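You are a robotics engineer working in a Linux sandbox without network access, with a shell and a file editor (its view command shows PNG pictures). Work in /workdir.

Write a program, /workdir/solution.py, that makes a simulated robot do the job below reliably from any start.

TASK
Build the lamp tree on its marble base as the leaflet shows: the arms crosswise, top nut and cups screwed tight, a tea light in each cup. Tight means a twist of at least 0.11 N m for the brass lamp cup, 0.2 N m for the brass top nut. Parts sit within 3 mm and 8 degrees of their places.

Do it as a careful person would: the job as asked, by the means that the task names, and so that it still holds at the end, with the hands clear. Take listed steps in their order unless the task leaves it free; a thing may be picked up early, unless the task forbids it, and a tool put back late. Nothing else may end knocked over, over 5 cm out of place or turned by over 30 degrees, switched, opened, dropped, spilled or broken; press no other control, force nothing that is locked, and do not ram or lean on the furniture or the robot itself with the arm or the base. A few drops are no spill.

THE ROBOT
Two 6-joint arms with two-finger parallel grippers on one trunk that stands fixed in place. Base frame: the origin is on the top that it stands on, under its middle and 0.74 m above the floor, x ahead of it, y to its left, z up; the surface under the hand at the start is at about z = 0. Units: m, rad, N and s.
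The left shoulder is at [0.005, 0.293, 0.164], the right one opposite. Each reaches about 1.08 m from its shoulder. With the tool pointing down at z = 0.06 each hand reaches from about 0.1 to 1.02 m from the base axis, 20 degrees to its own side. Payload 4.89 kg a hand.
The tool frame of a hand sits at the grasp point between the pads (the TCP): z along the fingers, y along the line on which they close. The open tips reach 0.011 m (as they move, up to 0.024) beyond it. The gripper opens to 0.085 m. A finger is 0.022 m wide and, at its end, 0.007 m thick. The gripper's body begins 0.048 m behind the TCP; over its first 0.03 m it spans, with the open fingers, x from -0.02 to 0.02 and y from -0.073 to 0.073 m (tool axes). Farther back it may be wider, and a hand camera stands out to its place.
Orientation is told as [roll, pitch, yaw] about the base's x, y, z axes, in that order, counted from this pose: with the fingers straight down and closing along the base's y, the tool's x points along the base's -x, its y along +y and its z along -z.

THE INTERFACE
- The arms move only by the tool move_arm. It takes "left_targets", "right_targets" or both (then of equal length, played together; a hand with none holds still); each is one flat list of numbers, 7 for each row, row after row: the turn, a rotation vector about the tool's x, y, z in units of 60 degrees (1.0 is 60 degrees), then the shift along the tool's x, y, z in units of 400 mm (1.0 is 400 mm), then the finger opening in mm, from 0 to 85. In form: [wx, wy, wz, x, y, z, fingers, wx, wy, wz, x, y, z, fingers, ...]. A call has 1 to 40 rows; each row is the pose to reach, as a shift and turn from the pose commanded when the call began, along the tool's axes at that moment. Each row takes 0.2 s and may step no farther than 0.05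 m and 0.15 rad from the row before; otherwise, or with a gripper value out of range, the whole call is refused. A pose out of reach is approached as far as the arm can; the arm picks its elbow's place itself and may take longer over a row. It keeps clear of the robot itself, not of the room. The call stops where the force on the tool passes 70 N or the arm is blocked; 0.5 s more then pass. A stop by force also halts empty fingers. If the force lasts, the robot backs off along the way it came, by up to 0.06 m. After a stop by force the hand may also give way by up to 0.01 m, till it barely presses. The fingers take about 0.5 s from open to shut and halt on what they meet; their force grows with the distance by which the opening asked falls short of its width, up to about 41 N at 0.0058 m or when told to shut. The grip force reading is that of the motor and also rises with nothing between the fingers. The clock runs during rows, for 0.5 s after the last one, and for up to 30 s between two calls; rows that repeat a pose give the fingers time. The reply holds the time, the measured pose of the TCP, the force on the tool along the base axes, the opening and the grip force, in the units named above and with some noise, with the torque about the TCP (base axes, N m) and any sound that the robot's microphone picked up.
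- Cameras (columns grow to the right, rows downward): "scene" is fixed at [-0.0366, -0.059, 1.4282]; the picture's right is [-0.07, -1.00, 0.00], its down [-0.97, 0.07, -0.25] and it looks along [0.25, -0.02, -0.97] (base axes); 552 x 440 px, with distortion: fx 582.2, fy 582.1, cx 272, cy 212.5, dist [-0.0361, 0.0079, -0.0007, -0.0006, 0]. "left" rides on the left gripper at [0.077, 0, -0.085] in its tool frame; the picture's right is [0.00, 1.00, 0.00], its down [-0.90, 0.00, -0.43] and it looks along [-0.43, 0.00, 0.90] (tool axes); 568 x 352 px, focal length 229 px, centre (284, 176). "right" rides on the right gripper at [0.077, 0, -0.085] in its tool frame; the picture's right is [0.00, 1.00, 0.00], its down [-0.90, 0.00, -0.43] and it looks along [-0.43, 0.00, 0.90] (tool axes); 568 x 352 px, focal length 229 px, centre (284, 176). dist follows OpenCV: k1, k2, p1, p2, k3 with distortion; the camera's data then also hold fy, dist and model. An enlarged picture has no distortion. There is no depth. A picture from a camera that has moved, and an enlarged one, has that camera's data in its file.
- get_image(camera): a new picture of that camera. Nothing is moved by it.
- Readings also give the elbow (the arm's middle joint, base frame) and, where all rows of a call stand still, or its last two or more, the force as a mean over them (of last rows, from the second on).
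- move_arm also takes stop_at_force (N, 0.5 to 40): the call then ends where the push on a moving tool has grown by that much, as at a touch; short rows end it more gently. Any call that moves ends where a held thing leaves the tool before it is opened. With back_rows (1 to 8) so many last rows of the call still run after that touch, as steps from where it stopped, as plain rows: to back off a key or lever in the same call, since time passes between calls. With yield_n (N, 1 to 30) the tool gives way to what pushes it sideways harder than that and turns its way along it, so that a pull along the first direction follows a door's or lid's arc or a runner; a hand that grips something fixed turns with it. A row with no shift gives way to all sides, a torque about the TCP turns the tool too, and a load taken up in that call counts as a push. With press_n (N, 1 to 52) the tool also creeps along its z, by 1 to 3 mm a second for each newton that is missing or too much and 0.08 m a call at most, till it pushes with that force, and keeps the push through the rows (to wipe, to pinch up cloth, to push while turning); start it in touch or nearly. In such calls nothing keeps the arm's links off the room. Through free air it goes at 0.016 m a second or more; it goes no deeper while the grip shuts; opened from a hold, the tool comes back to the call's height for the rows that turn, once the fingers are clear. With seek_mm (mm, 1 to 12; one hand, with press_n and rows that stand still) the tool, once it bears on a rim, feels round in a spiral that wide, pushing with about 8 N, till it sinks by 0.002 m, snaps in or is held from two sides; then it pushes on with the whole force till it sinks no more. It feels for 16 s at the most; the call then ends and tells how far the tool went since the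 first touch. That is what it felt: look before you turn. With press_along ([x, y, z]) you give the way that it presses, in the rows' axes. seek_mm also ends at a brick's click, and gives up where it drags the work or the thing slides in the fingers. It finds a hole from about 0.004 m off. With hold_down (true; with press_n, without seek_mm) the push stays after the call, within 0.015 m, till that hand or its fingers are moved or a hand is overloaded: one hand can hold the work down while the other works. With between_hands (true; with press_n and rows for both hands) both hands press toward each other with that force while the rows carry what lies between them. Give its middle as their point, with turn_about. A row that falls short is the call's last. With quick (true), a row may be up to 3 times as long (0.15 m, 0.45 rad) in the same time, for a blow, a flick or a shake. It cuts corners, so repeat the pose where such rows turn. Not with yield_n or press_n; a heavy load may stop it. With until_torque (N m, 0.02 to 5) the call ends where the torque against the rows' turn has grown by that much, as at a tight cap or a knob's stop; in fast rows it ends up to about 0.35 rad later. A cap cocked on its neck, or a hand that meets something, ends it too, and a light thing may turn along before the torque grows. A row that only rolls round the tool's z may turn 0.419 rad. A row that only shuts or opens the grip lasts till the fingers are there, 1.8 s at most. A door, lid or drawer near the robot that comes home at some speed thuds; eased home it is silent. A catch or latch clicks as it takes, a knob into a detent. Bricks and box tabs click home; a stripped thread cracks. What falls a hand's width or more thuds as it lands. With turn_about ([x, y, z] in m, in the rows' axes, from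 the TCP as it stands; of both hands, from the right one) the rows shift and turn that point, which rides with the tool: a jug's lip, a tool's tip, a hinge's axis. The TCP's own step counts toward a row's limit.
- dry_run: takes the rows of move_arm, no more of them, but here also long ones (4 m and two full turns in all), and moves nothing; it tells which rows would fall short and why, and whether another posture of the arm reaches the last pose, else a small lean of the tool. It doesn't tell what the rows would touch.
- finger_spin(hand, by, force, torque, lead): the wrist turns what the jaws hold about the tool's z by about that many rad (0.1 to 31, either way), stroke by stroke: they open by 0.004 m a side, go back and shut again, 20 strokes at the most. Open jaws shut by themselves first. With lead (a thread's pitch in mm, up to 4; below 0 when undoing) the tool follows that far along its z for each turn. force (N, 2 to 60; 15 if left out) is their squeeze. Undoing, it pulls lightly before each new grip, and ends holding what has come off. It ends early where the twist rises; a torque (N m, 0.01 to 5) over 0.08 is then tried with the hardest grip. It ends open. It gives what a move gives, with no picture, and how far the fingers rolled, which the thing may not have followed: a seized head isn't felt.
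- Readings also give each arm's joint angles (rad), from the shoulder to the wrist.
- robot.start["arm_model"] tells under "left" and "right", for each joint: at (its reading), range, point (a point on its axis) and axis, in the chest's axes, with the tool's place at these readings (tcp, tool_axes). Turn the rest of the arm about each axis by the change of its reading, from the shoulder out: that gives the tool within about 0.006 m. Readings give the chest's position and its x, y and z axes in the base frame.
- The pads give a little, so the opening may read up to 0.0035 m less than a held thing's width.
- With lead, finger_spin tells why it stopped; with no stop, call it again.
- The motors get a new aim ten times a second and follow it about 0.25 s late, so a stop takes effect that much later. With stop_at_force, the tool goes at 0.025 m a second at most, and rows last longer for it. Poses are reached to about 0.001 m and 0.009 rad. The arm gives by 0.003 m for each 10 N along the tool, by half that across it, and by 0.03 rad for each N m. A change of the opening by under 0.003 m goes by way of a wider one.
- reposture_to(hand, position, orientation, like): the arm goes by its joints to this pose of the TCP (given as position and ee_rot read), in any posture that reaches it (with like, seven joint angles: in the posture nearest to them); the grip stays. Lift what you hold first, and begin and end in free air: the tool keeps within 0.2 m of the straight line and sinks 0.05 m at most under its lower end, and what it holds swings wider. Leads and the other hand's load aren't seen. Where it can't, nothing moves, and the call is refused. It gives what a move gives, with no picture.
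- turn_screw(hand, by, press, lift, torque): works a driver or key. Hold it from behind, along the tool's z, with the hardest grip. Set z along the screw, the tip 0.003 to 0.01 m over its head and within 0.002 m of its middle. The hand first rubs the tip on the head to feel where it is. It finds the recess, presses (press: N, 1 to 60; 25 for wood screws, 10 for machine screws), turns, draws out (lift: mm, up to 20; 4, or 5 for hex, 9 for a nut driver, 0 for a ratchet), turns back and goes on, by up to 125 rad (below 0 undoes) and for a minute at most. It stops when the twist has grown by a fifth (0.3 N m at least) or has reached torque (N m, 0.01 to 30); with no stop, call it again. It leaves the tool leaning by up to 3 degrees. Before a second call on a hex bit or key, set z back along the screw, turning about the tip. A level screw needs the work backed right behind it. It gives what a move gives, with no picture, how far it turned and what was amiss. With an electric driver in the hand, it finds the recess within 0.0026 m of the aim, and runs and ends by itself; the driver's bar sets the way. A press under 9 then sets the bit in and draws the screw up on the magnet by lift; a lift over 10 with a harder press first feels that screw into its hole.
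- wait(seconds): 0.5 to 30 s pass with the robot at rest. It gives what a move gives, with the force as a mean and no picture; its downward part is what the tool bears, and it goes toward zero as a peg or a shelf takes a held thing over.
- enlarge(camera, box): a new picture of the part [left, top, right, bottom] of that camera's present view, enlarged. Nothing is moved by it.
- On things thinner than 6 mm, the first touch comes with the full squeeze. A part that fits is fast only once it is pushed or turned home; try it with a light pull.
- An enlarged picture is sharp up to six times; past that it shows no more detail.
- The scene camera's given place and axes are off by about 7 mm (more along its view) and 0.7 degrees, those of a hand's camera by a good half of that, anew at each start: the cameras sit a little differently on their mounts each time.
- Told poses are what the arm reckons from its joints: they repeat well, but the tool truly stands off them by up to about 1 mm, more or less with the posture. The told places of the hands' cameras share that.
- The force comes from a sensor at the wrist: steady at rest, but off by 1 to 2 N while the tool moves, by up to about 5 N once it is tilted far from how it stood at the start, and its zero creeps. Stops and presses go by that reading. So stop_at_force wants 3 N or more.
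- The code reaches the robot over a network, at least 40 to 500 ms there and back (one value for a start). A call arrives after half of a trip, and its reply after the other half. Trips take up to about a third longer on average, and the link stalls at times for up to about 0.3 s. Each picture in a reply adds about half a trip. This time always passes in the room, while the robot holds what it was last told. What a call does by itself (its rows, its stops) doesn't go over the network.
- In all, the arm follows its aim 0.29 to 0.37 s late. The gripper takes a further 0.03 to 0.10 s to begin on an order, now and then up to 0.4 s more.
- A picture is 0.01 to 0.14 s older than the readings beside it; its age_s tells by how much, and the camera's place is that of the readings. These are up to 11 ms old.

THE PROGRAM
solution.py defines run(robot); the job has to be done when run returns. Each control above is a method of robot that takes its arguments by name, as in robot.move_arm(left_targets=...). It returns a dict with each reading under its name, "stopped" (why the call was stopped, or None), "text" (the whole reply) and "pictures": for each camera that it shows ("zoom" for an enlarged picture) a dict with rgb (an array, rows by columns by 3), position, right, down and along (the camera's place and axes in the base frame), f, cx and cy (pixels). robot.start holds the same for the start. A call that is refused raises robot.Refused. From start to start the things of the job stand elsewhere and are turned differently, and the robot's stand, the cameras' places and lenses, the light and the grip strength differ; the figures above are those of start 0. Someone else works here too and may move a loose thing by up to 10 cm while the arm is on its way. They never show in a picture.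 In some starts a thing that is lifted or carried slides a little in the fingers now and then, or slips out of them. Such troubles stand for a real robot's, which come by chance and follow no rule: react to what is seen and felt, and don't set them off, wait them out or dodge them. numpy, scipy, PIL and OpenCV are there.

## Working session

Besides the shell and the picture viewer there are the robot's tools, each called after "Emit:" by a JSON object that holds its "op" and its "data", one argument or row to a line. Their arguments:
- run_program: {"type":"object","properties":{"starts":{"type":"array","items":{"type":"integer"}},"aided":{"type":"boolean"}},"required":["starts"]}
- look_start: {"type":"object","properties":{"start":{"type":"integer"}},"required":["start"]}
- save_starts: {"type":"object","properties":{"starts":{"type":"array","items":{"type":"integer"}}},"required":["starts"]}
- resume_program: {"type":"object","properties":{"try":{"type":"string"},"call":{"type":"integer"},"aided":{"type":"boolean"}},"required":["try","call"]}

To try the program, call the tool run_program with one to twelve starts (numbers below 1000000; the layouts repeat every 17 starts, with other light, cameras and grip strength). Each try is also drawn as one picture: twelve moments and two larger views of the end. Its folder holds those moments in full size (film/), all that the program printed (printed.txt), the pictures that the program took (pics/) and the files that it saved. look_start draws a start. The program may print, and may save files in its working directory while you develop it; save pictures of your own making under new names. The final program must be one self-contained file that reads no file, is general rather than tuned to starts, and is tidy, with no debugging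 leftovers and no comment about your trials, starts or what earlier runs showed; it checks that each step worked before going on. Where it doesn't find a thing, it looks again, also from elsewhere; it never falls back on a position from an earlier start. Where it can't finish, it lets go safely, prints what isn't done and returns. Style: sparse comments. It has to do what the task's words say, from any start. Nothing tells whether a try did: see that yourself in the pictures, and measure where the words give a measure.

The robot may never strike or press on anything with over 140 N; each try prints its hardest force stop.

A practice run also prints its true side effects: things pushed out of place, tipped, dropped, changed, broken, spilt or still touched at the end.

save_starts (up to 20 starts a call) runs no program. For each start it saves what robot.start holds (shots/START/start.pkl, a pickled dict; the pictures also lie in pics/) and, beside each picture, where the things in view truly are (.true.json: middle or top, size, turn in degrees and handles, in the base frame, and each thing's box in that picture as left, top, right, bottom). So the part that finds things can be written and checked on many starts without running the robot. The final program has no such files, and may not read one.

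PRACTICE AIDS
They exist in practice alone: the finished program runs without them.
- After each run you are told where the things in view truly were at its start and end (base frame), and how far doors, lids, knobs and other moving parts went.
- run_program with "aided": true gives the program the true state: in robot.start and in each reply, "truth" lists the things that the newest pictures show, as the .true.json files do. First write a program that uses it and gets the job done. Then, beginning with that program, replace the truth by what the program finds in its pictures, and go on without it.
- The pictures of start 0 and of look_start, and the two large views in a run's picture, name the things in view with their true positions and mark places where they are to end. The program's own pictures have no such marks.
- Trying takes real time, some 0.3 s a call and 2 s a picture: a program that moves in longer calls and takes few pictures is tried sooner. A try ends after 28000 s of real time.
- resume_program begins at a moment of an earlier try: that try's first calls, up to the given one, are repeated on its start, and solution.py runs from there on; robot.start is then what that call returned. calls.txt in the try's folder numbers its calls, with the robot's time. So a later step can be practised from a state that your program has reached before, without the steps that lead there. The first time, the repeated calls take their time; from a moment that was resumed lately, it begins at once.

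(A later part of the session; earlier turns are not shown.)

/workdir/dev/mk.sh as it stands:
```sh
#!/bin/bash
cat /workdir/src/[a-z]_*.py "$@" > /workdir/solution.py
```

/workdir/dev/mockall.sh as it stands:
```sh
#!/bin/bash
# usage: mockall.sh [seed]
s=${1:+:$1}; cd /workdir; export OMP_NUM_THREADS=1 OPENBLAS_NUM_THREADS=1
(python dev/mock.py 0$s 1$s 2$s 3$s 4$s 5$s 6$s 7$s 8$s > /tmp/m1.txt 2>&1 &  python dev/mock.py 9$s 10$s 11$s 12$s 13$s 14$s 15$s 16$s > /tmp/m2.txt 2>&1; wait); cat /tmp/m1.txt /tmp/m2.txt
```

Emit:
{"op": "run_program", "data": {
  "starts": [0,3,5,6,9,13],
  "aided": true
}}

```text
start 0: the program ran to its end; ended at 2584 s after 1548 calls; force stops 0; side effects: none; picture: runs/026_start0/film.png
truly, at the start (base frame, m): marble lamp base middle [0.24, 0.041, 0.084], turned 9.0 degrees; red bead middle [0.455, -0.113, 0.02], turned -78.0 degrees; long lamp arm middle [0.466, 0.266, 0.012], turned -96.0 degrees; tea light middle [0.325, -0.443, 0.009], turned -79.0 degrees; tea light middle [0.291, -0.11, 0.009], turned -174.0 degrees; green bead middle [0.407, 0.076, 0.028], turned 136.0 degrees; short lamp arm middle [0.33, 0.224, 0.012], turned 8.0 degrees; tea light middle [0.531, -0.337, 0.009], turned 42.0 degrees; tea light middle [0.413, -0.194, 0.009], turned 24.0 degrees; brass lamp cup middle [0.408, -0.399, 0.012], turned 79.0 degrees; brass lamp cup middle [0.273, -0.2, 0.012], turned 55.0 degrees; brass lamp cup middle [0.297, -0.286, 0.012], turned 93.0 degrees; brass lamp cup middle [0.404, -0.026, 0.012], turned 145.0 degrees; brass top nut middle [0.493, 0.067, 0.023], turned -28.0 degrees; lamp tree leaflet middle [0.635, 0.0, 0.133], turned -90.0 degrees
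truly, at the end (base frame, m): marble lamp base middle [0.239, 0.04, 0.084], turned 9.0 degrees; red bead middle [0.238, 0.04, 0.052], turned 46.0 degrees; long lamp arm middle [0.239, 0.04, 0.083], turned -85.0 degrees; tea light middle [0.171, 0.035, 0.178], turned -94.0 degrees; tea light middle [0.307, 0.046, 0.178], turned -177.0 degrees; green bead middle [0.239, 0.04, 0.114], turned -174.0 degrees; short lamp arm middle [0.239, 0.04, 0.153], turned 4.0 degrees; tea light middle [0.247, -0.06, 0.109], turned 49.0 degrees; tea light middle [0.231, 0.14, 0.109], turned 64.0 degrees; brass lamp cup middle [0.171, 0.035, 0.168], turned 16.0 degrees; brass lamp cup middle [0.307, 0.045, 0.168], turned 62.0 degrees; brass lamp cup middle [0.248, -0.06, 0.099], turned 156.0 degrees; brass lamp cup middle [0.231, 0.14, 0.099], turned 77.0 degrees; brass top nut middle [0.239, 0.04, 0.18], turned -180.0 degrees
truly, parts that move: painted swivel lid turns from 0 (shut) to 135 (open) degrees: 130 at the start, 130 to 130 on the way, 130 at the end
solution.py:2087: RuntimeWarning: invalid value encountered in arccos
  return f"err {np.round((c-t['centre'])*1000,1)} tilt {t['tilt']}/{np.degrees(np.arccos(min(1,part.frame[2,2]))):.1f}{y}"
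the long arm slipped out of the fingers; trying again
The lamp tree is finished.
clock 2584.3

start 3: the program ran to its end; ended at 2600 s after 1411 calls; force stops 0; side effects: none; picture: runs/026_start3/film.png
truly, at the start (base frame, m): marble lamp base middle [0.37, -0.012, 0.084], turned -85.0 degrees; red bead middle [0.244, 0.389, 0.02], turned 87.0 degrees; long lamp arm middle [0.449, 0.276, 0.012], turned -83.0 degrees; tea light middle [0.21, -0.029, 0.009], turned -54.0 degrees; tea light middle [0.449, -0.219, 0.009], turned -62.0 degrees; green bead middle [0.139, 0.147, 0.028], turned 142.0 degrees; short lamp arm middle [0.323, 0.312, 0.012], turned -109.0 degrees; tea light middle [0.434, -0.128, 0.009], turned -2.0 degrees; tea light middle [0.087, -0.266, 0.009], turned -129.0 degrees; brass lamp cup middle [0.241, -0.169, 0.012], turned -104.0 degrees; brass lamp cup middle [0.337, -0.14, 0.012], turned 40.0 degrees; brass lamp cup middle [0.302, -0.337, 0.012], turned 154.0 degrees; brass lamp cup middle [0.487, 0.004, 0.012], turned 17.0 degrees; brass top nut middle [0.312, 0.107, 0.023], turned 44.0 degrees; lamp tree leaflet middle [0.635, 0.0, 0.133], turned -90.0 degrees; painted pine box middle [0.423, 0.5, 0.013], turned -88.0 degrees
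truly, at the end (base frame, m): marble lamp base middle [0.37, -0.012, 0.084], turned -85.0 degrees; red bead middle [0.369, -0.012, 0.052], turned 76.0 degrees; long lamp arm middle [0.37, -0.012, 0.083], turned 2.0 degrees; tea light middle [0.271, -0.016, 0.109], turned -57.0 degrees; tea light middle [0.469, -0.009, 0.109], turned -69.0 degrees; green bead middle [0.37, -0.013, 0.114], turned -40.0 degrees; short lamp arm middle [0.37, -0.012, 0.153], turned -89.0 degrees; tea light middle [0.369, 0.056, 0.178], turned 126.0 degrees; tea light middle [0.372, -0.08, 0.178], turned -113.0 degrees; brass lamp cup middle [0.47, -0.009, 0.099], turned 146.0 degrees; brass lamp cup middle [0.371, -0.08, 0.168], turned 25.0 degrees; brass lamp cup middle [0.27, -0.015, 0.099], turned 168.0 degrees; brass lamp cup middle [0.368, 0.056, 0.168], turned -151.0 degrees; brass top nut middle [0.37, -0.012, 0.18], turned 142.0 degrees
truly, parts that move: painted swivel lid turns from 0 (shut) to 135 (open) degrees: 130 at the start, 130 to 130 on the way, 130 at the end
the tea light slipped out of the fingers; trying again
The lamp tree is finished.
clock 2599.5

start 5: the program ran to its end; ended at 100 s after 80 calls; force stops 0; side effects: none; picture: runs/026_start5/film.png
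truly, at the start (base frame, m): marble lamp base middle [0.278, 0.026, 0.084], turned 91.0 degrees; red bead middle [0.146, 0.096, 0.02], turned 6.0 degrees; long lamp arm middle [0.447, 0.188, 0.012], turned 98.0 degrees; tea light middle [0.082, -0.095, 0.009], turned -25.0 degrees; tea light middle [0.18, -0.236, 0.009], turned -104.0 degrees; green bead middle [0.397, -0.072, 0.028], turned 120.0 degrees; short lamp arm middle [0.36, 0.243, 0.012], turned 87.0 degrees; tea light middle [0.449, -0.288, 0.009], turned 37.0 degrees; tea light middle [0.228, -0.125, 0.009], turned 81.0 degrees; brass lamp cup middle [0.368, -0.286, 0.012], turned 166.0 degrees; brass lamp cup middle [0.595, -0.338, 0.012], turned -69.0 degrees; brass lamp cup middle [0.351, -0.149, 0.012], turned 129.0 degrees; brass lamp cup middle [0.254, -0.209, 0.012], turned -81.0 degrees; brass top nut middle [0.294, 0.297, 0.023], turned -116.0 degrees; lamp tree leaflet middle [0.632, -0.001, 0.133], turned -89.0 degrees
truly, at the end (base frame, m): marble lamp base middle [0.278, 0.026, 0.084], turned 91.0 degrees; red bead middle [0.146, 0.096, 0.02], turned 6.0 degrees; long lamp arm middle [0.447, 0.188, 0.012], turned 98.0 degrees; tea light middle [0.082, -0.095, 0.009], turned -25.0 degrees; tea light middle [0.18, -0.236, 0.009], turned -104.0 degrees; green bead middle [0.397, -0.072, 0.028], turned 120.0 degrees; short lamp arm middle [0.36, 0.243, 0.012], turned 87.0 degrees; tea light middle [0.449, -0.288, 0.009], turned 37.0 degrees; tea light middle [0.15, -0.164, 0.009], turned 80.0 degrees; brass lamp cup middle [0.368, -0.286, 0.012], turned 166.0 degrees; brass lamp cup middle [0.595, -0.338, 0.012], turned -69.0 degrees; brass lamp cup middle [0.351, -0.149, 0.012],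 turned 129.0 degrees; brass lamp cup middle [0.254, -0.209, 0.012], turned -81.0 degrees; brass top nut middle [0.294, 0.297, 0.023], turned -116.0 degrees; lamp tree leaflet middle [0.632, -0.001, 0.133], turned -89.0 degrees
: P('  forget',part.kind,part.place,true_near(part)); _forget(s,part)
                                                                         ~~~~~~~^^^^^^^^
  File "solution.py", line 1184, in forget
    self.loose.remove(part)
    ~~~~~~~~~~~~~~~~~^^^^^^
ValueError: list.remove(x): x not in list

clock 100.0

start 6: the program ran to its end; ended at 2708 s after 1553 calls; force stops 0; side effects: none; picture: runs/026_start6/film.png
truly, at the start (base frame, m): marble lamp base middle [0.347, 0.045, 0.084], turned 76.0 degrees; red bead middle [0.331, -0.115, 0.02], turned -108.0 degrees; long lamp arm middle [0.418, 0.307, 0.012], turned 92.0 degrees; tea light middle [0.337, -0.359, 0.009], turned -117.0 degrees; tea light middle [0.215, -0.102, 0.009], turned -43.0 degrees; green bead middle [0.193, 0.254, 0.028], turned 68.0 degrees; short lamp arm middle [0.329, 0.237, 0.012], turned 67.0 degrees; tea light middle [0.137, -0.197, 0.009], turned 172.0 degrees; tea light middle [0.357, -0.217, 0.009], turned 124.0 degrees; brass lamp cup middle [0.222, -0.182, 0.012], turned 165.0 degrees; brass lamp cup middle [0.221, -0.35, 0.012], turned 61.0 degrees; brass lamp cup middle [0.201, 0.106, 0.012], turned -144.0 degrees; brass lamp cup middle [0.276, -0.259, 0.012], turned 147.0 degrees; brass top nut middle [0.222, 0.168, 0.023], turned 90.0 degrees; lamp tree leaflet middle [0.585, 0.0, 0.133], turned -90.0 degrees
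truly, at the end (base frame, m): marble lamp base middle [0.346, 0.045, 0.084], turned 76.0 degrees; red bead middle [0.346, 0.046, 0.052], turned -69.0 degrees; long lamp arm middle [0.346, 0.045, 0.083], turned 73.0 degrees; tea light middle [0.318, -0.051, 0.109], turned -117.0 degrees; tea light middle [0.411, 0.023, 0.178], turned -118.0 degrees; green bead middle [0.347, 0.046, 0.114], turned 112.0 degrees; short lamp arm middle [0.346, 0.045, 0.153], turned -18.0 degrees; tea light middle [0.282, 0.067, 0.178], turned 173.0 degrees; tea light middle [0.375, 0.141, 0.109], turned 162.0 degrees; brass lamp cup middle [0.411, 0.024, 0.168], turned 67.0 degrees; brass lamp cup middle [0.282, 0.067, 0.168], turned 46.0 degrees; brass lamp cup middle [0.375, 0.141, 0.099], turned 141.0 degrees; brass lamp cup middle [0.317, -0.05, 0.099], turned -155.0 degrees; brass top nut middle [0.346, 0.045, 0.18], turned 142.0 degrees
the fingers missed the cup; trying again
The lamp tree is finished.
clock 2708.3

start 9: the program ran to its end; ended at 353 s after 213 calls; force stops 0; side effects: none; picture: runs/026_start9/film.png
truly, at the start (base frame, m): marble lamp base middle [0.22, -0.019, 0.084], turned 172.0 degrees; red bead middle [0.204, 0.16, 0.02], turned -179.0 degrees; long lamp arm middle [0.476, 0.252, 0.012], turned -94.0 degrees; tea light middle [0.377, -0.306, 0.009], turned 173.0 degrees; tea light middle [0.483, -0.194, 0.009], turned -167.0 degrees; green bead middle [0.184, 0.373, 0.028], turned -123.0 degrees; short lamp arm middle [0.353, 0.15, 0.012], turned 179.0 degrees; tea light middle [0.27, -0.139, 0.009], turned 65.0 degrees; brass lamp cup middle [0.343, -0.07, 0.012], turned -67.0 degrees; brass lamp cup middle [0.431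, -0.103, 0.012], turned 85.0 degrees; brass lamp cup middle [0.471, -0.001, 0.012], turned 92.0 degrees; brass lamp cup middle [0.357, -0.214, 0.012], turned 106.0 degrees; brass top nut middle [0.119, 0.09, 0.023], turned -156.0 degrees; lamp tree leaflet middle [0.635, 0.0, 0.133], turned -90.0 degrees
truly, at the end (base frame, m): marble lamp base middle [0.22, -0.019, 0.084], turned 172.0 degrees; red bead middle [0.275, 0.231, 0.021], turned 86.0 degrees; long lamp arm middle [0.476, 0.252, 0.012], turned -94.0 degrees; tea light middle [0.377, -0.306, 0.009], turned 173.0 degrees; tea light middle [0.461, -0.246, 0.019], turned 83.0 degrees; green bead middle [0.184, 0.373, 0.028], turned -123.0 degrees; short lamp arm middle [0.353, 0.15, 0.012], turned 179.0 degrees; tea light middle [0.161, -0.242, 0.009], turned 8.0 degrees; tea light middle [0.325, -0.157, 0.019], turned -150.0 degrees; brass lamp cup middle [0.343, -0.07, 0.012], turned -67.0 degrees; brass lamp cup middle [0.431, -0.103, 0.012], turned 85.0 degrees; brass lamp cup middle [0.471, -0.001, 0.012], turned 92.0 degrees; brass lamp cup middle [0.357, -0.214, 0.012], turned 106.0 degrees; brass top nut middle [0.119, 0.09, 0.023], turned -156.0 degrees; yellow pot middle [0.255, 0.463, 0.009], turned -90.0 degrees; red pot middle [0.323, 0.455, 0.009], turned -90.0 degrees
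truly, parts that move: painted swivel lid turns from 0 (shut) to 135 (open) degrees: 130 at the start, 130 to 130 on the way, 130 at the end
: P('  forget',part.kind,part.place,true_near(part)); _forget(s,part)
                                                                         ~~~~~~~^^^^^^^^
  File "solution.py", line 1184, in forget
    self.loose.remove(part)
    ~~~~~~~~~~~~~~~~~^^^^^^
ValueError: list.remove(x): x not in list

clock 353.0

start 13: the program ran to its end; ended at 335 s after 186 calls; force stops 0; side effects: none; picture: runs/026_start13/film.png
truly, at the start (base frame, m): marble lamp base middle [0.269, 0.032, 0.084], turned -116.0 degrees; red bead middle [0.316, 0.165, 0.02], turned 3.0 degrees; long lamp arm middle [0.472, 0.158, 0.012], turned -100.0 degrees; tea light middle [0.422, -0.122, 0.009], turned 45.0 degrees; tea light middle [0.282, -0.363, 0.009], turned 129.0 degrees; green bead middle [0.318, 0.242, 0.028], turned -18.0 degrees; short lamp arm middle [0.391, 0.329, 0.012], turned 166.0 degrees; tea light middle [0.143, -0.302, 0.009], turned -127.0 degrees; tea light middle [0.495, -0.113, 0.009], turned -175.0 degrees; brass lamp cup middle [0.192, -0.155, 0.012], turned -129.0 degrees; brass lamp cup middle [0.467, -0.008, 0.012], turned -176.0 degrees; brass lamp cup middle [0.446, -0.199, 0.012], turned -3.0 degrees; brass lamp cup middle [0.573, -0.296, 0.012], turned -127.0 degrees; brass top nut middle [0.554, 0.248, 0.023], turned 91.0 degrees; lamp tree leaflet middle [0.635, 0.0, 0.133], turned -90.0 degrees
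truly, at the end (base frame, m): 
: P('  forget',part.kind,part.place,true_near(part)); _forget(s,part)
                                                                         ~~~~~~~^^^^^^^^
  File "solution.py", line 1184, in forget
    self.loose.remove(part)
    ~~~~~~~~~~~~~~~~~^^^^^^
ValueError: list.remove(x): x not in list

clock 335.2
```

```bash
cd /workdir; for s in 0 3 6; do echo == $s; awk '/MARK/{f=1} f||/T toppled/' runs/026_start$s/trace.txt | grep -E "T toppled|TROUBLE|any way.*lean [1-9]|pick (left|right)|-> pick|bring_nearer|install [a-z]|-> lower|T after.*tilt [1-9]" | grep -vE "'tilt': 0|-> install|-> lower -?0.00[01]?$|-> pick True|-> bring_nearer True" | cut -c1-190 | sed 's/  */ /g' | head -70; done
```

```text
== 0
[ 435.7 c252 p61] T toppled marble lamp base [0.24, 0.041, 0.084] tilt 0 yaw 9.0
[ 435.7 c252 p61] T toppled red bead [0.411, -0.123, 0.02] tilt 112 yaw 5.0
[ 435.7 c252 p61] T toppled long lamp arm [0.466, 0.266, 0.012] tilt 0 yaw -96.0
[ 435.7 c252 p61] T toppled tea light [0.325, -0.443, 0.009] tilt 0 yaw -79.0
[ 435.7 c252 p61] T toppled tea light [0.32, -0.076, 0.009] tilt 180 yaw -165.0
[ 435.7 c252 p61] T toppled green bead [0.378, 0.124, 0.018] tilt 83 yaw 155.0
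[ 435.7 c252 p61] T toppled short lamp arm [0.33, 0.224, 0.012] tilt 0 yaw 8.0
[ 435.7 c252 p61] T toppled tea light [0.531, -0.337, 0.009] tilt 0 yaw 42.0
[ 435.7 c252 p61] T toppled tea light [0.417, -0.242, 0.019] tilt 90 yaw 38.0
[ 435.7 c252 p61] T toppled brass lamp cup [0.408, -0.399, 0.012] tilt 0 yaw 79.0
[ 435.7 c252 p61] T toppled brass lamp cup [0.273, -0.2, 0.012] tilt 0 yaw 55.0
[ 435.7 c252 p61] T toppled brass lamp cup [0.297, -0.286, 0.012] tilt 0 yaw 93.0
[ 435.7 c252 p61] T toppled brass lamp cup [0.404, -0.026, 0.012] tilt 0 yaw 145.0
[ 435.7 c252 p61] T toppled brass top nut [0.545, 0.272, 0.011] tilt 102 yaw -67.0
[ 444.4 c260 p66] any way red bead pic 66 0.86 at [ 0.4102 -0.1232 0.0207] lean 68 err [-0.8 -0.2 0.7] tilt 112/68.2 6.0s
[ 444.4 c261 p67] any way green bead pic 67 0.71 at [0.3782 0.1238 0.018 ] lean 83 err [ 0.2 -0.2 0. ] tilt 83/83.1 2.5s
[ 444.4 c262 p68] any way green bead pic 68 0.72 at [0.3783 0.124 0.018 ] lean 83 err [0.3 0. 0. ] tilt 83/83.1 2.1s
[ 444.4 c266 p72] any way top nut pic 72 0.86 at [0.5444 0.2711 0.0113] lean 102 err [-0.6 -0.9 0.3] tilt 102/102.0 2.3s
[ 444.4 c267 p73] any way tea light pic 73 0.34 at [0.5519 0.2008 0.019 ] lean 90 err [231.9 276.8 10. ] tilt 180/90.0 2.1s
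[ 444.4 c268 p74] any way tea light pic 74 0.70 at [ 0.3193 -0.0748 0.009 ] lean 180 err [-0.7 1.2 -0. ] tilt 180/180.0 2.2s
[ 444.4 c269 p75] any way tea light pic 75 0.07 at [0.3245 0.4493 0.009 ] lean 180 err [ 4.5 525.3 -0. ] tilt 180/180.0 2.3s
[ 444.4 c270 p76] any way tea light pic 76 0.07 at [0.3242 0.5159 0.009 ] lean 180 err [ 4.2 591.9 -0. ] tilt 180/180.0 2.3s
[ 444.4 c271 p77] any way tea light pic 77 0.07 at [0.3249 0.5837 0.0089] lean 180 err [ 4.9 659.7 -0.1] tilt 180/nan 2.2s
[ 444.4 c272 p78] any way tea light pic 78 0.80 at [ 0.4151 -0.2417 0.019 ] lean 90 err [-1.9 0.3 0. ] tilt 90/90.0 2.8s
[ 444.4 c273 p79] any way tea light pic 79 0.10 at [0.7492 0.2764 0.009 ] lean 180 err [429.2 352.4 -0. ] tilt 180/180.0 2.4s
[ 444.4 c274 p80] any way tea light pic 80 0.14 at [0.749 0.249 0.009] lean 180 err [429. 325. -0.] tilt 180/180.0 2.2s
[ 444.4 c275 p81] any way tea light pic 81 0.28 at [0.3986 0.4873 0.0191] lean 90 err [ 78.6 563.3 10.1] tilt 180/90.0 2.3s
[ 444.4 c276 p82] any way tea light pic 82 0.29 at [0.416 0.4547 0.0191] lean 90 err [ 96. 530.7 10.1] tilt 180/90.0 2.2s
[ 509.8 c280 p83] install red bead@[0.2404 0.0409 0.032 ]
[ 509.8 c280 p83] bring_nearer ['red bead@[ 0.4099 -0.1047 0.0133]'] ['left', 'right']
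[ 509.8 c280 p83] pick right red bead@[ 0.4099 -0.1047 0.0133] hold-0.6306999999997702
[ 522.4 c288 p85] any way red bead pic 85 0.90 at [ 0.4109 -0.1227 0.0207] lean 68 err [-0.1 0.3 0.7] tilt 112/68.2 5.3s
[ 557.9 c306 p87] -> lower -0.0
[ 560.5 c308 p87] pick right red bead@[ 0.42 -0.125 0. ] hold-0.95
[ 663.9 c360 p93] -> lower -0.0
[ 668.8 c364 p94] install long arm@[0.2403 0.0411 0.072 ]
[ 668.8 c364 p94] pick right long arm@[ 0.4657 0.2656 -0. ] hold0.15
[ 697.6 c381 p96] TROUBLE the long arm slipped out of the fingers ['step', 'mount', 'fetch', 'g', 'pick', 'shift', 'send'] [('left', array([ 0.3299, 0.481 , 0.5508, -0. , -0.002 ]), 0.0
[ 708.0 c385 p97] T after red bead [0.239, 0.041, 0.052] tilt 180 yaw 48.0
[ 708.0 c385 p97] T after tea light [0.32, -0.076, 0.009] tilt 180 yaw -165.0
[ 708.0 c385 p97] T after green bead [0.378, 0.124, 0.018] tilt 83 yaw 155.0
[ 708.0 c385 p97] T after tea light [0.417, -0.242, 0.019] tilt 90 yaw 38.0
[ 708.0 c385 p97] T after brass top nut [0.545, 0.272, 0.011] tilt 102 yaw -67.0
[ 718.1 c391 p99] pick right long arm@[ 0.4657 0.2633 -0. ] hold0.15
[ 792.1 c438 p106] install green bead@[0.2396 0.0408 0.087 ]
[ 792.1 c438 p106] bring_nearer ['green bead@[0.3684 0.0986 0.0147]'] ['left', 'right']
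[ 792.1 c438 p106] pick left green bead@[0.3684 0.0986 0.0147] hold0.6815000000000686
[ 813.4 c450 p108] any way green bead pic 108 0.74 at [0.3785 0.124 0.018 ] lean 83 err [0.5 0. 0. ] tilt 83/83.1 3.0s
[ 853.7 c472 p110] -> lower 0.0
[ 856.3 c474 p110] pick left green bead@[0.395 0.125 0. ] hold-0.69
[ 864.0 c481 p112] -> pick False
[ 877.0 c487 p114] pick left green bead@[ 0.3404 0.1403 -0. ] hold-0.69
[ 937.6 c525 p120] -> lower 0.0
[ 942.0 c529 p121] install short arm@[0.2401 0.0408 0.142 ]
[ 942.0 c529 p121] pick left short arm@[0.3295 0.2232 0. ] hold0.0
[ 996.4 c567 p128] install top nut@[0.2408 0.041 0.157 ]
[ 996.4 c567 p128] bring_nearer ['top nut@[0.5666 0.2743 0.0161]'] ['left', 'right']
[ 996.4 c567 p128] pick left top nut@[0.5666 0.2743 0.0161] hold0.78
[1008.0 c576 p130] any way top nut pic 130 0.91 at [0.5452 0.2732 0.0113] lean 102 err [0.2 1.2 0.3] tilt 102/102.0 1.9s
[1044.4 c595 p132] -> lower -0.0
[1046.9 c597 p132] pick left top nut@[0.545 0.3 0. ] hold0.0
[1283.8 c730 p140] install cup@[ 0.2554 -0.0585 0.087 ]
[1283.8 c730 p140] pick right cup@[ 0.2964 -0.2865 0. ] hold0.0
[1447.2 c828 p148] install cup@[0.2294 0.1402 0.087 ]
[1447.2 c828 p148] pick left cup@[ 0.4041 -0.0264 0. ] hold0.0
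[1513.0 c872 p154] -> lower -0.002
[1619.4 c928 p156] install cup@[0.3082 0.0451 0.157 ]
[1619.4 c928 p156] bring_nearer ['cup@[ 0.2727 -0.2009 0. ]', 'cup@[ 0.4074 -0.3996 0. ]'] ['left', 'right']
[1619.4 c928 p156] pick left cup@[ 0.2727 -0.2009 0. ] hold-0.3
[1664.0 c957 p160] -> lower -0.0
== 3
[ 445.6 c229 p53] T toppled marble lamp base [0.37, -0.012, 0.084] tilt 0 yaw -85.0
[ 445.6 c229 p53] T toppled red bead [0.378, 0.211, 0.02] tilt 68 yaw 98.0
[ 445.6 c229 p53] T toppled long lamp arm [0.449, 0.276, 0.012] tilt 0 yaw -83.0
[ 445.6 c229 p53] T toppled tea light [0.255, -0.096, 0.009] tilt 0 yaw -58.0
[ 445.6 c229 p53] T toppled tea light [0.449, -0.219, 0.009] tilt 0 yaw -62.0
[ 445.6 c229 p53] T toppled green bead [0.217, 0.165, 0.018] tilt 97 yaw -69.0
[ 445.6 c229 p53] T toppled short lamp arm [0.323, 0.312, 0.012] tilt 0 yaw -109.0
[ 445.6 c229 p53] T toppled tea light [0.354, -0.247, 0.019] tilt 90 yaw -60.0
[ 445.6 c229 p53] T toppled tea light [0.087, -0.266, 0.009] tilt 0 yaw -129.0
[ 445.6 c229 p53] T toppled brass lamp cup [0.241, -0.169, 0.012] tilt 0 yaw -104.0
[ 445.6 c229 p53] T toppled brass lamp cup [0.337, -0.14, 0.012] tilt 0 yaw 40.0
[ 445.6 c229 p53] T toppled brass lamp cup [0.302, -0.337, 0.012] tilt 0 yaw 154.0
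[ 445.6 c229 p53] T toppled brass lamp cup [0.487, 0.004, 0.012] tilt 0 yaw 17.0
[ 445.6 c229 p53] T toppled brass top nut [0.395, 0.138, 0.011] tilt 102 yaw -162.0
[ 450.8 c236 p58] any way red bead pic 58 0.86 at [0.3777 0.2109 0.0207] lean 68 err [-0.3 -0.1 0.7] tilt 68/68.2 5.1s
[ 450.8 c237 p59] any way green bead pic 59 0.79 at [0.2174 0.1646 0.018 ] lean 83 err [ 0.4 -0.4 0. ] tilt 97/83.1 2.9s
[ 450.8 c238 p60] any way green bead pic 60 0.80 at [0.2173 0.1645 0.018 ] lean 83 err [ 0.3 -0.5 0. ] tilt 97/83.1 2.2s
[ 450.8 c242 p64] any way top nut pic 64 0.80 at [0.3955 0.1378 0.0113] lean 102 err [ 0.5 -0.2 0.3] tilt 102/102.0 2.1s
[ 450.8 c243 p65] any way tea light pic 65 0.03 at [ 0.5626 -0.098 0.009 ] lean 180 err [113.6 121. -0. ] tilt 0/180.0 1.7s
[ 450.8 c245 p67] any way tea light pic 67 0.07 at [0.3241 0.4499 0.009 ] lean 180 err [ 69.1 545.9 -0. ] tilt 0/180.0 2.1s
[ 450.8 c246 p68] any way tea light pic 68 0.08 at [0.324 0.5845 0.0089] lean 180 err [ 69. 680.5 -0.1] tilt 0/180.0 2.0s
[ 450.8 c247 p69] any way tea light pic 69 0.12 at [ 0.5567 -0.1231 0.0089] lean 180 err [107.7 95.9 -0.1] tilt 0/180.0 2.3s
[ 450.8 c248 p70] any way tea light pic 70 0.35 at [0.5523 0.2015 0.019 ] lean 90 err [297.3 297.5 10. ] tilt 0/90.0 1.9s
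[ 450.8 c249 p71] any way tea light pic 71 0.18 at [0.5474 0.7795 0.009 ] lean 180 err [292.4 875.5 -0. ] tilt 0/180.0 2.6s
[ 450.8 c251 p73] any way tea light pic 73 0.81 at [ 0.3543 -0.2462 0.019 ] lean 90 err [0.3 0.8 0. ] tilt 90/90.0 2.2s
[ 450.8 c252 p74] any way tea light pic 74 0.04 at [ 0.5619 -0.0977 0.0089] lean 180 err [112.9 121.3 -0.1] tilt 0/180.0 2.2s
[ 450.8 c254 p76] any way tea light pic 76 0.30 at [0.3974 0.4868 0.019 ] lean 90 err [142.4 582.8 10. ] tilt 0/90.0 2.2s
[ 527.0 c258 p77] install red bead@[ 0.3698 -0.0111 0.032 ]
[ 527.0 c258 p77] bring_nearer ['red bead@[0.3714 0.1934 0.0133]'] ['left', 'right']
[ 527.0 c258 p77] pick left red bead@[0.3714 0.1934 0.0133] hold0.5593000000003917
[ 541.4 c266 p79] any way red bead pic 79 0.87 at [0.3781 0.2114 0.0207] lean 68 err [0.1 0.4 0.7] tilt 68/68.2 5.3s
[ 581.3 c284 p81] -> lower 0.0
[ 584.4 c286 p81] pick left red bead@[0.37 0.225 0. ] hold-0.95
[ 664.7 c331 p87] -> lower 0.0
[ 670.2 c335 p88] install long arm@[ 0.3701 -0.0121 0.072 ]
[ 670.2 c335 p88] pick left long arm@[ 0.4489 0.2759 -0. ] hold0.15
[ 753.5 c383 p95] install green bead@[ 0.3702 -0.0122 0.087 ]
[ 753.5 c383 p95] bring_nearer ['green bead@[0.1909 0.1576 0.0147]'] ['left', 'right']
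[ 753.5 c383 p95] pick left green bead@[0.1909 0.1576 0.0147] hold0.6815000000004173
[ 770.2 c392 p97] any way green bead pic 97 0.81 at [0.2172 0.1649 0.018 ] lean 83 err [ 0.2 -0.1 0. ] tilt 97/83.1 2.1s
[ 811.0 c412 p99] pick left green bead@[0.295 0.15 0. ] hold-0.69
[ 888.9 c459 p106] install short arm@[ 0.3701 -0.012 0.142 ]
[ 888.9 c459 p106] pick left short arm@[0.323 0.3115 0. ] hold0.0
[ 960.4 c502 p113] install top nut@[ 0.37 -0.0122 0.157 ]
[ 960.4 c502 p113] bring_nearer ['top nut@[0.373 0.1369 0.0161]'] ['left', 'right']
[ 960.4 c502 p113] pick left top nut@[0.373 0.1369 0.0161] hold0.71200000000013
[ 975.4 c511 p115] any way top nut pic 115 0.94 at [0.3954 0.1379 0.0113] lean 102 err [ 0.4 -0.1 0.3] tilt 102/102.0 2.4s
[1023.5 c532 p117] -> lower -0.0
[1026.7 c534 p117] pick left top nut@[0.395 0.175 0. ] hold0.0
[1079.9 c565 p123] -> lower -0.0
[1303.0 c676 p125] install cup@[ 0.2705 -0.0219 0.087 ]
[1303.0 c676 p125] pick right cup@[ 0.3028 -0.3354 0. ] hold0.0
[1489.4 c771 p133] install cup@[ 0.4696 -0.0022 0.087 ]
[1489.4 c771 p133] pick left cup@[ 0.2423 -0.1679 0. ] hold0.0
[1694.4 c881 p141] install cup@[ 0.369 -0.0801 0.157 ]
[1694.4 c881 p141] pick left cup@[ 0.3373 -0.1387 -0. ] hold0.0
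[1922.4 c1019 p149] install cup@[0.3679 0.0558 0.157 ]
[1922.4 c1019 p149] bring_nearer ['cup@[ 0.4865 0.0049 -0. ]'] ['left', 'right']
[1922.4 c1019 p149] pick left cup@[ 0.4865 0.0049 -0. ] hold-0.6
[1980.5 c1050 p153] pick left cup@[0.445 0.125 0. ] hold0.0
[2214.1 c1189 p161] install tea light@[ 0.2694 -0.0152 0.1 ]
[2214.1 c1189 p161] pick left tea light@[ 0.2549 -0.0963 0. ] hold0.0
[2266.4 c1220 p167] -> lower -0.0
[2270.8 c1224 p168] install tea light@[ 0.4698 -0.0093 0.1 ]
[2270.8 c1224 p168] pick left tea light@[ 0.4496 -0.2185 0. ] hold0.0
[2335.9 c1263 p175] install tea light@[ 0.3713 -0.0797 0.17 ]
[2335.9 c1263 p175] bring_nearer ['tea light@[ 0.0884 -0.2639 0. ]', 'tea light@[ 0.3465 -0.2507 0.019 ]'] ['left', 'right']
[2335.9 c1263 p175] pick left tea light@[ 0.3465 -0.2507 0.019 ] hold0.7382742735930321
[2349.9 c1271 p177] any way tea light pic 177 0.77 at [ 0.3535 -0.2468 0.019 ] lean 90 err [-0.5 0.2 0. ] tilt 90/90.0 2.6s
[2378.4 c1283 p177] TROUBLE the tea light slipped out of the fingers ['step', 'mount', 'fetch', 'g', 'bring_nearer', 'g', 'set_down', 'travel', '_move', 'go', 'send'] [('left', array([ 0.377
== 6
[ 470.5 c253 p57] any way red bead pic 57 0.93 at [ 0.3297 -0.1675 0.0207] lean 68 no truth 4.9s
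[ 470.5 c255 p59] any way green bead pic 59 0.85 at [0.2884 0.344 0.018 ] lean 83 no truth 2.1s
[ 470.5 c256 p60] any way green bead pic 60 0.84 at [0.2885 0.344 0.018 ] lean 83 no truth 2.5s
[ 470.5 c258 p62] any way top nut pic 62 0.79 at [0.2496 0.2244 0.0113] lean 102 no truth 2.4s
[ 470.5 c259 p63] any way tea light pic 63 0.00 at [0.5247 0.8445 0.009 ] lean 180 no truth 2.2s
[ 470.5 c260 p64] any way tea light pic 64 0.23 at [0.5074 0.1912 0.009 ] lean 180 no truth 2.5s
[ 470.5 c261 p65] any way tea light pic 65 0.07 at [0.2756 0.518 0.009 ] lean 180 no truth 2.7s
[ 470.5 c262 p66] any way tea light pic 66 0.08 at [0.2754 0.5856 0.0089] lean 180 no truth 2.3s
[ 470.5 c263 p67] any way tea light pic 67 0.07 at [0.2752 0.45 0.0089] lean 180 no truth 2.2s
[ 470.5 c264 p68] any way tea light pic 68 0.70 at [ 0.4191 -0.0994 0.009 ] lean 180 no truth 2.1s
[ 470.5 c265 p69] any way tea light pic 69 0.74 at [ 0.3705 -0.2636 0.019 ] lean 90 no truth 2.0s
[ 470.5 c266 p70] any way tea light pic 70 0.33 at [0.5006 0.1932 0.009 ] lean 180 no truth 2.1s
[ 470.5 c267 p71] any way tea light pic 71 0.24 at [0.3472 0.4853 0.019 ] lean 90 no truth 2.3s
[ 532.9 c272 p72] install red bead@[0.3465 0.0455 0.032 ]
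[ 532.9 c272 p72] bring_nearer ['red bead@[ 0.3149 -0.1787 0.0133]'] ['left', 'right']
[ 532.9 c272 p72] pick left red bead@[ 0.3149 -0.1787 0.0133] hold0.5592999999999557
[ 548.0 c281 p74] any way red bead pic 74 0.88 at [ 0.3299 -0.1677 0.0207] lean 68 no truth 5.6s
[ 589.3 c301 p76] -> lower -0.0
[ 592.1 c303 p76] pick left red bead@[ 0.345 -0.15 0. ] hold-0.95
[ 683.9 c356 p82] -> lower 0.0
[ 689.1 c360 p83] install long arm@[0.3465 0.045 0.072 ]
[ 689.1 c360 p83] pick left long arm@[ 0.4176 0.3074 -0. ] hold0.15
[ 774.1 c413 p90] install green bead@[0.3467 0.0456 0.087 ]
[ 774.1 c413 p90] bring_nearer ['green bead@[0.2669 0.3272 0.0147]'] ['left', 'right']
[ 774.1 c413 p90] pick left green bead@[0.2669 0.3272 0.0147] hold-0.7684999999999351
[ 786.8 c422 p92] any way green bead pic 92 0.79 at [0.2888 0.3439 0.018 ] lean 83 no truth 2.3s
[ 826.2 c443 p94] -> lower 0.0
[ 829.0 c445 p94] pick left green bead@[0.295 0.35 0. ] hold-0.69
[ 899.6 c489 p101] install short arm@[0.3471 0.0454 0.142 ]
[ 899.6 c489 p101] pick left short arm@[ 0.329 0.2373 -0. ] hold0.0
[ 963.2 c530 p108] install top nut@[0.3466 0.0453 0.157 ]
[ 963.2 c530 p108] bring_nearer ['top nut@[0.2475 0.2468 0.0161]'] ['left', 'right']
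[ 963.2 c530 p108] pick left top nut@[0.2475 0.2468 0.0161] hold0
[ 976.5 c538 p110] any way top nut pic 110 0.91 at [0.2499 0.2243 0.0113] lean 102 no truth 2.0s
[1022.1 c565 p112] -> lower 0.0
[1034.0 c574 p117] any way top nut pic 117 0.86 at [0.2774 0.2369 0.0113] lean 102 no truth 2.2s
[1034.0 c575 p118] any way top nut pic 118 0.83 at [0.2774 0.2369 0.0113] lean 102 no truth 2.5s
[1034.0 c575 p118] bring_nearer ['top nut@[0.2956 0.2501 0.0161]'] ['left', 'right']
[1034.0 c575 p118] pick left top nut@[0.2956 0.2501 0.0161] hold0.78
[1057.0 c582 p120] any way top nut pic 120 0.93 at [0.2773 0.2365 0.0113] lean 102 no truth 1.8s
[1095.9 c603 p122] -> lower 0.0
[1098.7 c605 p122] pick left top nut@[0.32 0.225 0. ] hold0.0
[1150.9 c640 p128] -> lower 0.0
[1357.4 c750 p130] install cup@[ 0.3229 -0.0514 0.087 ]
[1357.4 c750 p130] pick right cup@[ 0.2752 -0.2577 -0. ] hold0.0
[1535.6 c852 p138] install cup@[0.3729 0.1422 0.087 ]
[1535.6 c852 p138] pick left cup@[ 0.201 0.1068 -0. ] hold0.0
[1719.6 c955 p146] install cup@[0.4112 0.0253 0.157 ]
[1719.6 c955 p146] pick left cup@[ 0.222 -0.1809 -0. ] hold0.0
[1914.9 c1077 p154] install cup@[0.2809 0.0652 0.157 ]
[1914.9 c1077 p154] bring_nearer ['cup@[ 0.2211 -0.3491 0. ]'] ['left', 'right']
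[1914.9 c1077 p154] pick right cup@[ 0.2211 -0.3491 0. ] hold-0.3
[1967.9 c1108 p158] -> lower -0.0
[1970.7 c1110 p158] pick right cup@[ 0.295 -0.275 0. ] hold0.0
[1986.5 c1120 p160] TROUBLE the fingers missed the cup ['step', 'mount', 'fetch', 'g', 'pick'] [('left', array([ 0.3297, 0.4804, 0.5498, 0.003 , -0.007 ]), 0.0543), ('right', array([ 0.29
[2004.2 c1128 p163] pick right cup@[ 0.3133 -0.1966 0. ] hold0.0
[2206.1 c1255 p171] install tea light@[ 0.3172 -0.0499 0.1 ]
[2206.1 c1255 p171] pick right tea light@[ 0.337 -0.3591 0. ] hold0.0
[2275.8 c1298 p178] install tea light@[0.3757 0.1414 0.1 ]
[2275.8 c1298 p178] bring_nearer ['tea light@[ 0.1364 -0.1969 0. ]', 'tea light@[ 0.3693 -0.2725 0.019 ]', 'tea light@[ 0.4191 -0.0994 0.0179]'] ['left', 'right']
[2275.8 c1298 p178] pick right tea light@[ 0.3693 -0.2725 0.019 ] hold0.7382742735929275
[2326.1 c1325 p182] -> lower 0.0
[2328.9 c1327 p182] pick right tea light@[ 0.37 -0.25 0. ] hold0.0
[2382.3 c1362 p188] -> lower -0.0
[2386.3 c1366 p189] install tea light@[0.4115 0.0261 0.17 ]
[2386.3 c1366 p189] bring_nearer ['tea light@[ 0.1364 -0.1969 0. ]', 'tea light@[ 0.4191 -0.0994 0.0179]'] ['left', 'right']
[2386.3 c1366 p189] pick left tea light@[ 0.4191 -0.0994 0.0179] hold0.78
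[2404.3 c1376 p191] any way tea light pic 191 0.66 at [ 0.42 -0.0997 0.0089] lean 180 no truth 2.2s
[2448.6 c1397 p193] -> lower 0.0
[2460.9 c1403 p195] any way tea light pic 195 0.78 at [0.3117 0.2138 0.0191] lean 90 err [-0.3 -0.2 0.1] tilt 90/90.0 2.8s
```

```bash
cd /workdir && dev/mockall.sh 1
```

```text
0 1 [0.19 0.05] ok cpu24 calls402 t731 0.0005 cup cup tea l 4.7 4.7 4.7 2.1 2.1 [0]
1 1 [ 0.25 -0.02] ok cpu41 calls425 t738 0.0005 red b top n cup tea l tea l 4.7 2.6 4.7 2.1 2.1 [0]
2 1 [0.28 0.11] ok cpu43 calls440 t800 0.0005 top n cup cup tea l tea l 4.7 4.7 3.9 2.1 2.1 [0]
3 1 [0.32 0.  ] ok cpu24 calls398 t709 0.0005 cup tea l tea l 4.7 3.9 3.1 2.1 2.1 [0]
4 1 [0.2  0.01] ok cpu26 calls387 t667 0.0005 cup tea l tea l 4.7 2.6 1.6 2.1 2.1 [0]
5 1 [0.24 0.1 ] ok cpu23 calls385 t728 0.0005 cup tea l 4.7 4.7 3.9 2.1 2.1 [0]
6 1 [0.3  0.06] ok cpu28 calls409 t731 0.0005 cup cup tea l 4.7 4.7 3.9 2.1 2.1 [0]
7 1 [ 0.21 -0.05] FAIL tea light: no hand can get at the tea light cpu44 calls337 t579 0.0005 tea l! tea l! tea l! tea l! tea l! tea l! tea l! tea l! cup tea l! cup tea l! tea l! tea l! tea l! tea l! 4.7 2.6 1.0 2.1 2.1 [0]
8 1 [0.24 0.06] ok cpu32 calls411 t730 0.0005 cup top n tea l tea l 4.7 3.9 4.7 2.1 2.1 [0]
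9 1 [0.24 0.03] ok cpu24 calls357 t622 0.0005 tea l 4.7 4.7 3.9 2.1 2.1 [0]
10 1 [0.25 0.06] ok cpu26 calls422 t770 0.0005 short cup tea l tea l 4.7 4.7 3.9 2.1 2.1 [0]
11 1 [0.27 0.07] ok cpu29 calls413 t728 0.0005 cup top n cup tea l 4.7 3.9 3.9 2.1 2.1 [0]
12 1 [ 0.31 -0.23] ok cpu131 calls414 t754 0.0005 short cup cup 4.7 3.1 3.1 2.1 2.1 [0]
13 1 [0.22 0.05] ok cpu22 calls368 t651 0.0005 tea l tea l 4.7 2.6 4.7 2.1 0.5 [0]
14 1 [ 0.28 -0.05] ok cpu32 calls411 t725 0.0005 cup cup cup tea l 4.7 3.9 3.1 2.1 2.1 [0]
15 1 [0.22 0.11] ok cpu21 calls366 t663 0.0005 cup 4.7 3.9 4.7 2.1 2.1 [0]
16 1 [ 0.36 -0.02] ok cpu32 calls410 t702 0.0005 cup tea l tea l tea l 4.7 3.9 3.1 2.1 2.1 [0]
```

```bash
cd /workdir && dev/mk.sh && wc solution.py && python -c "import solution" && rm -rf __pycache__
```

```text
  2072  12040 104018 solution.py
```

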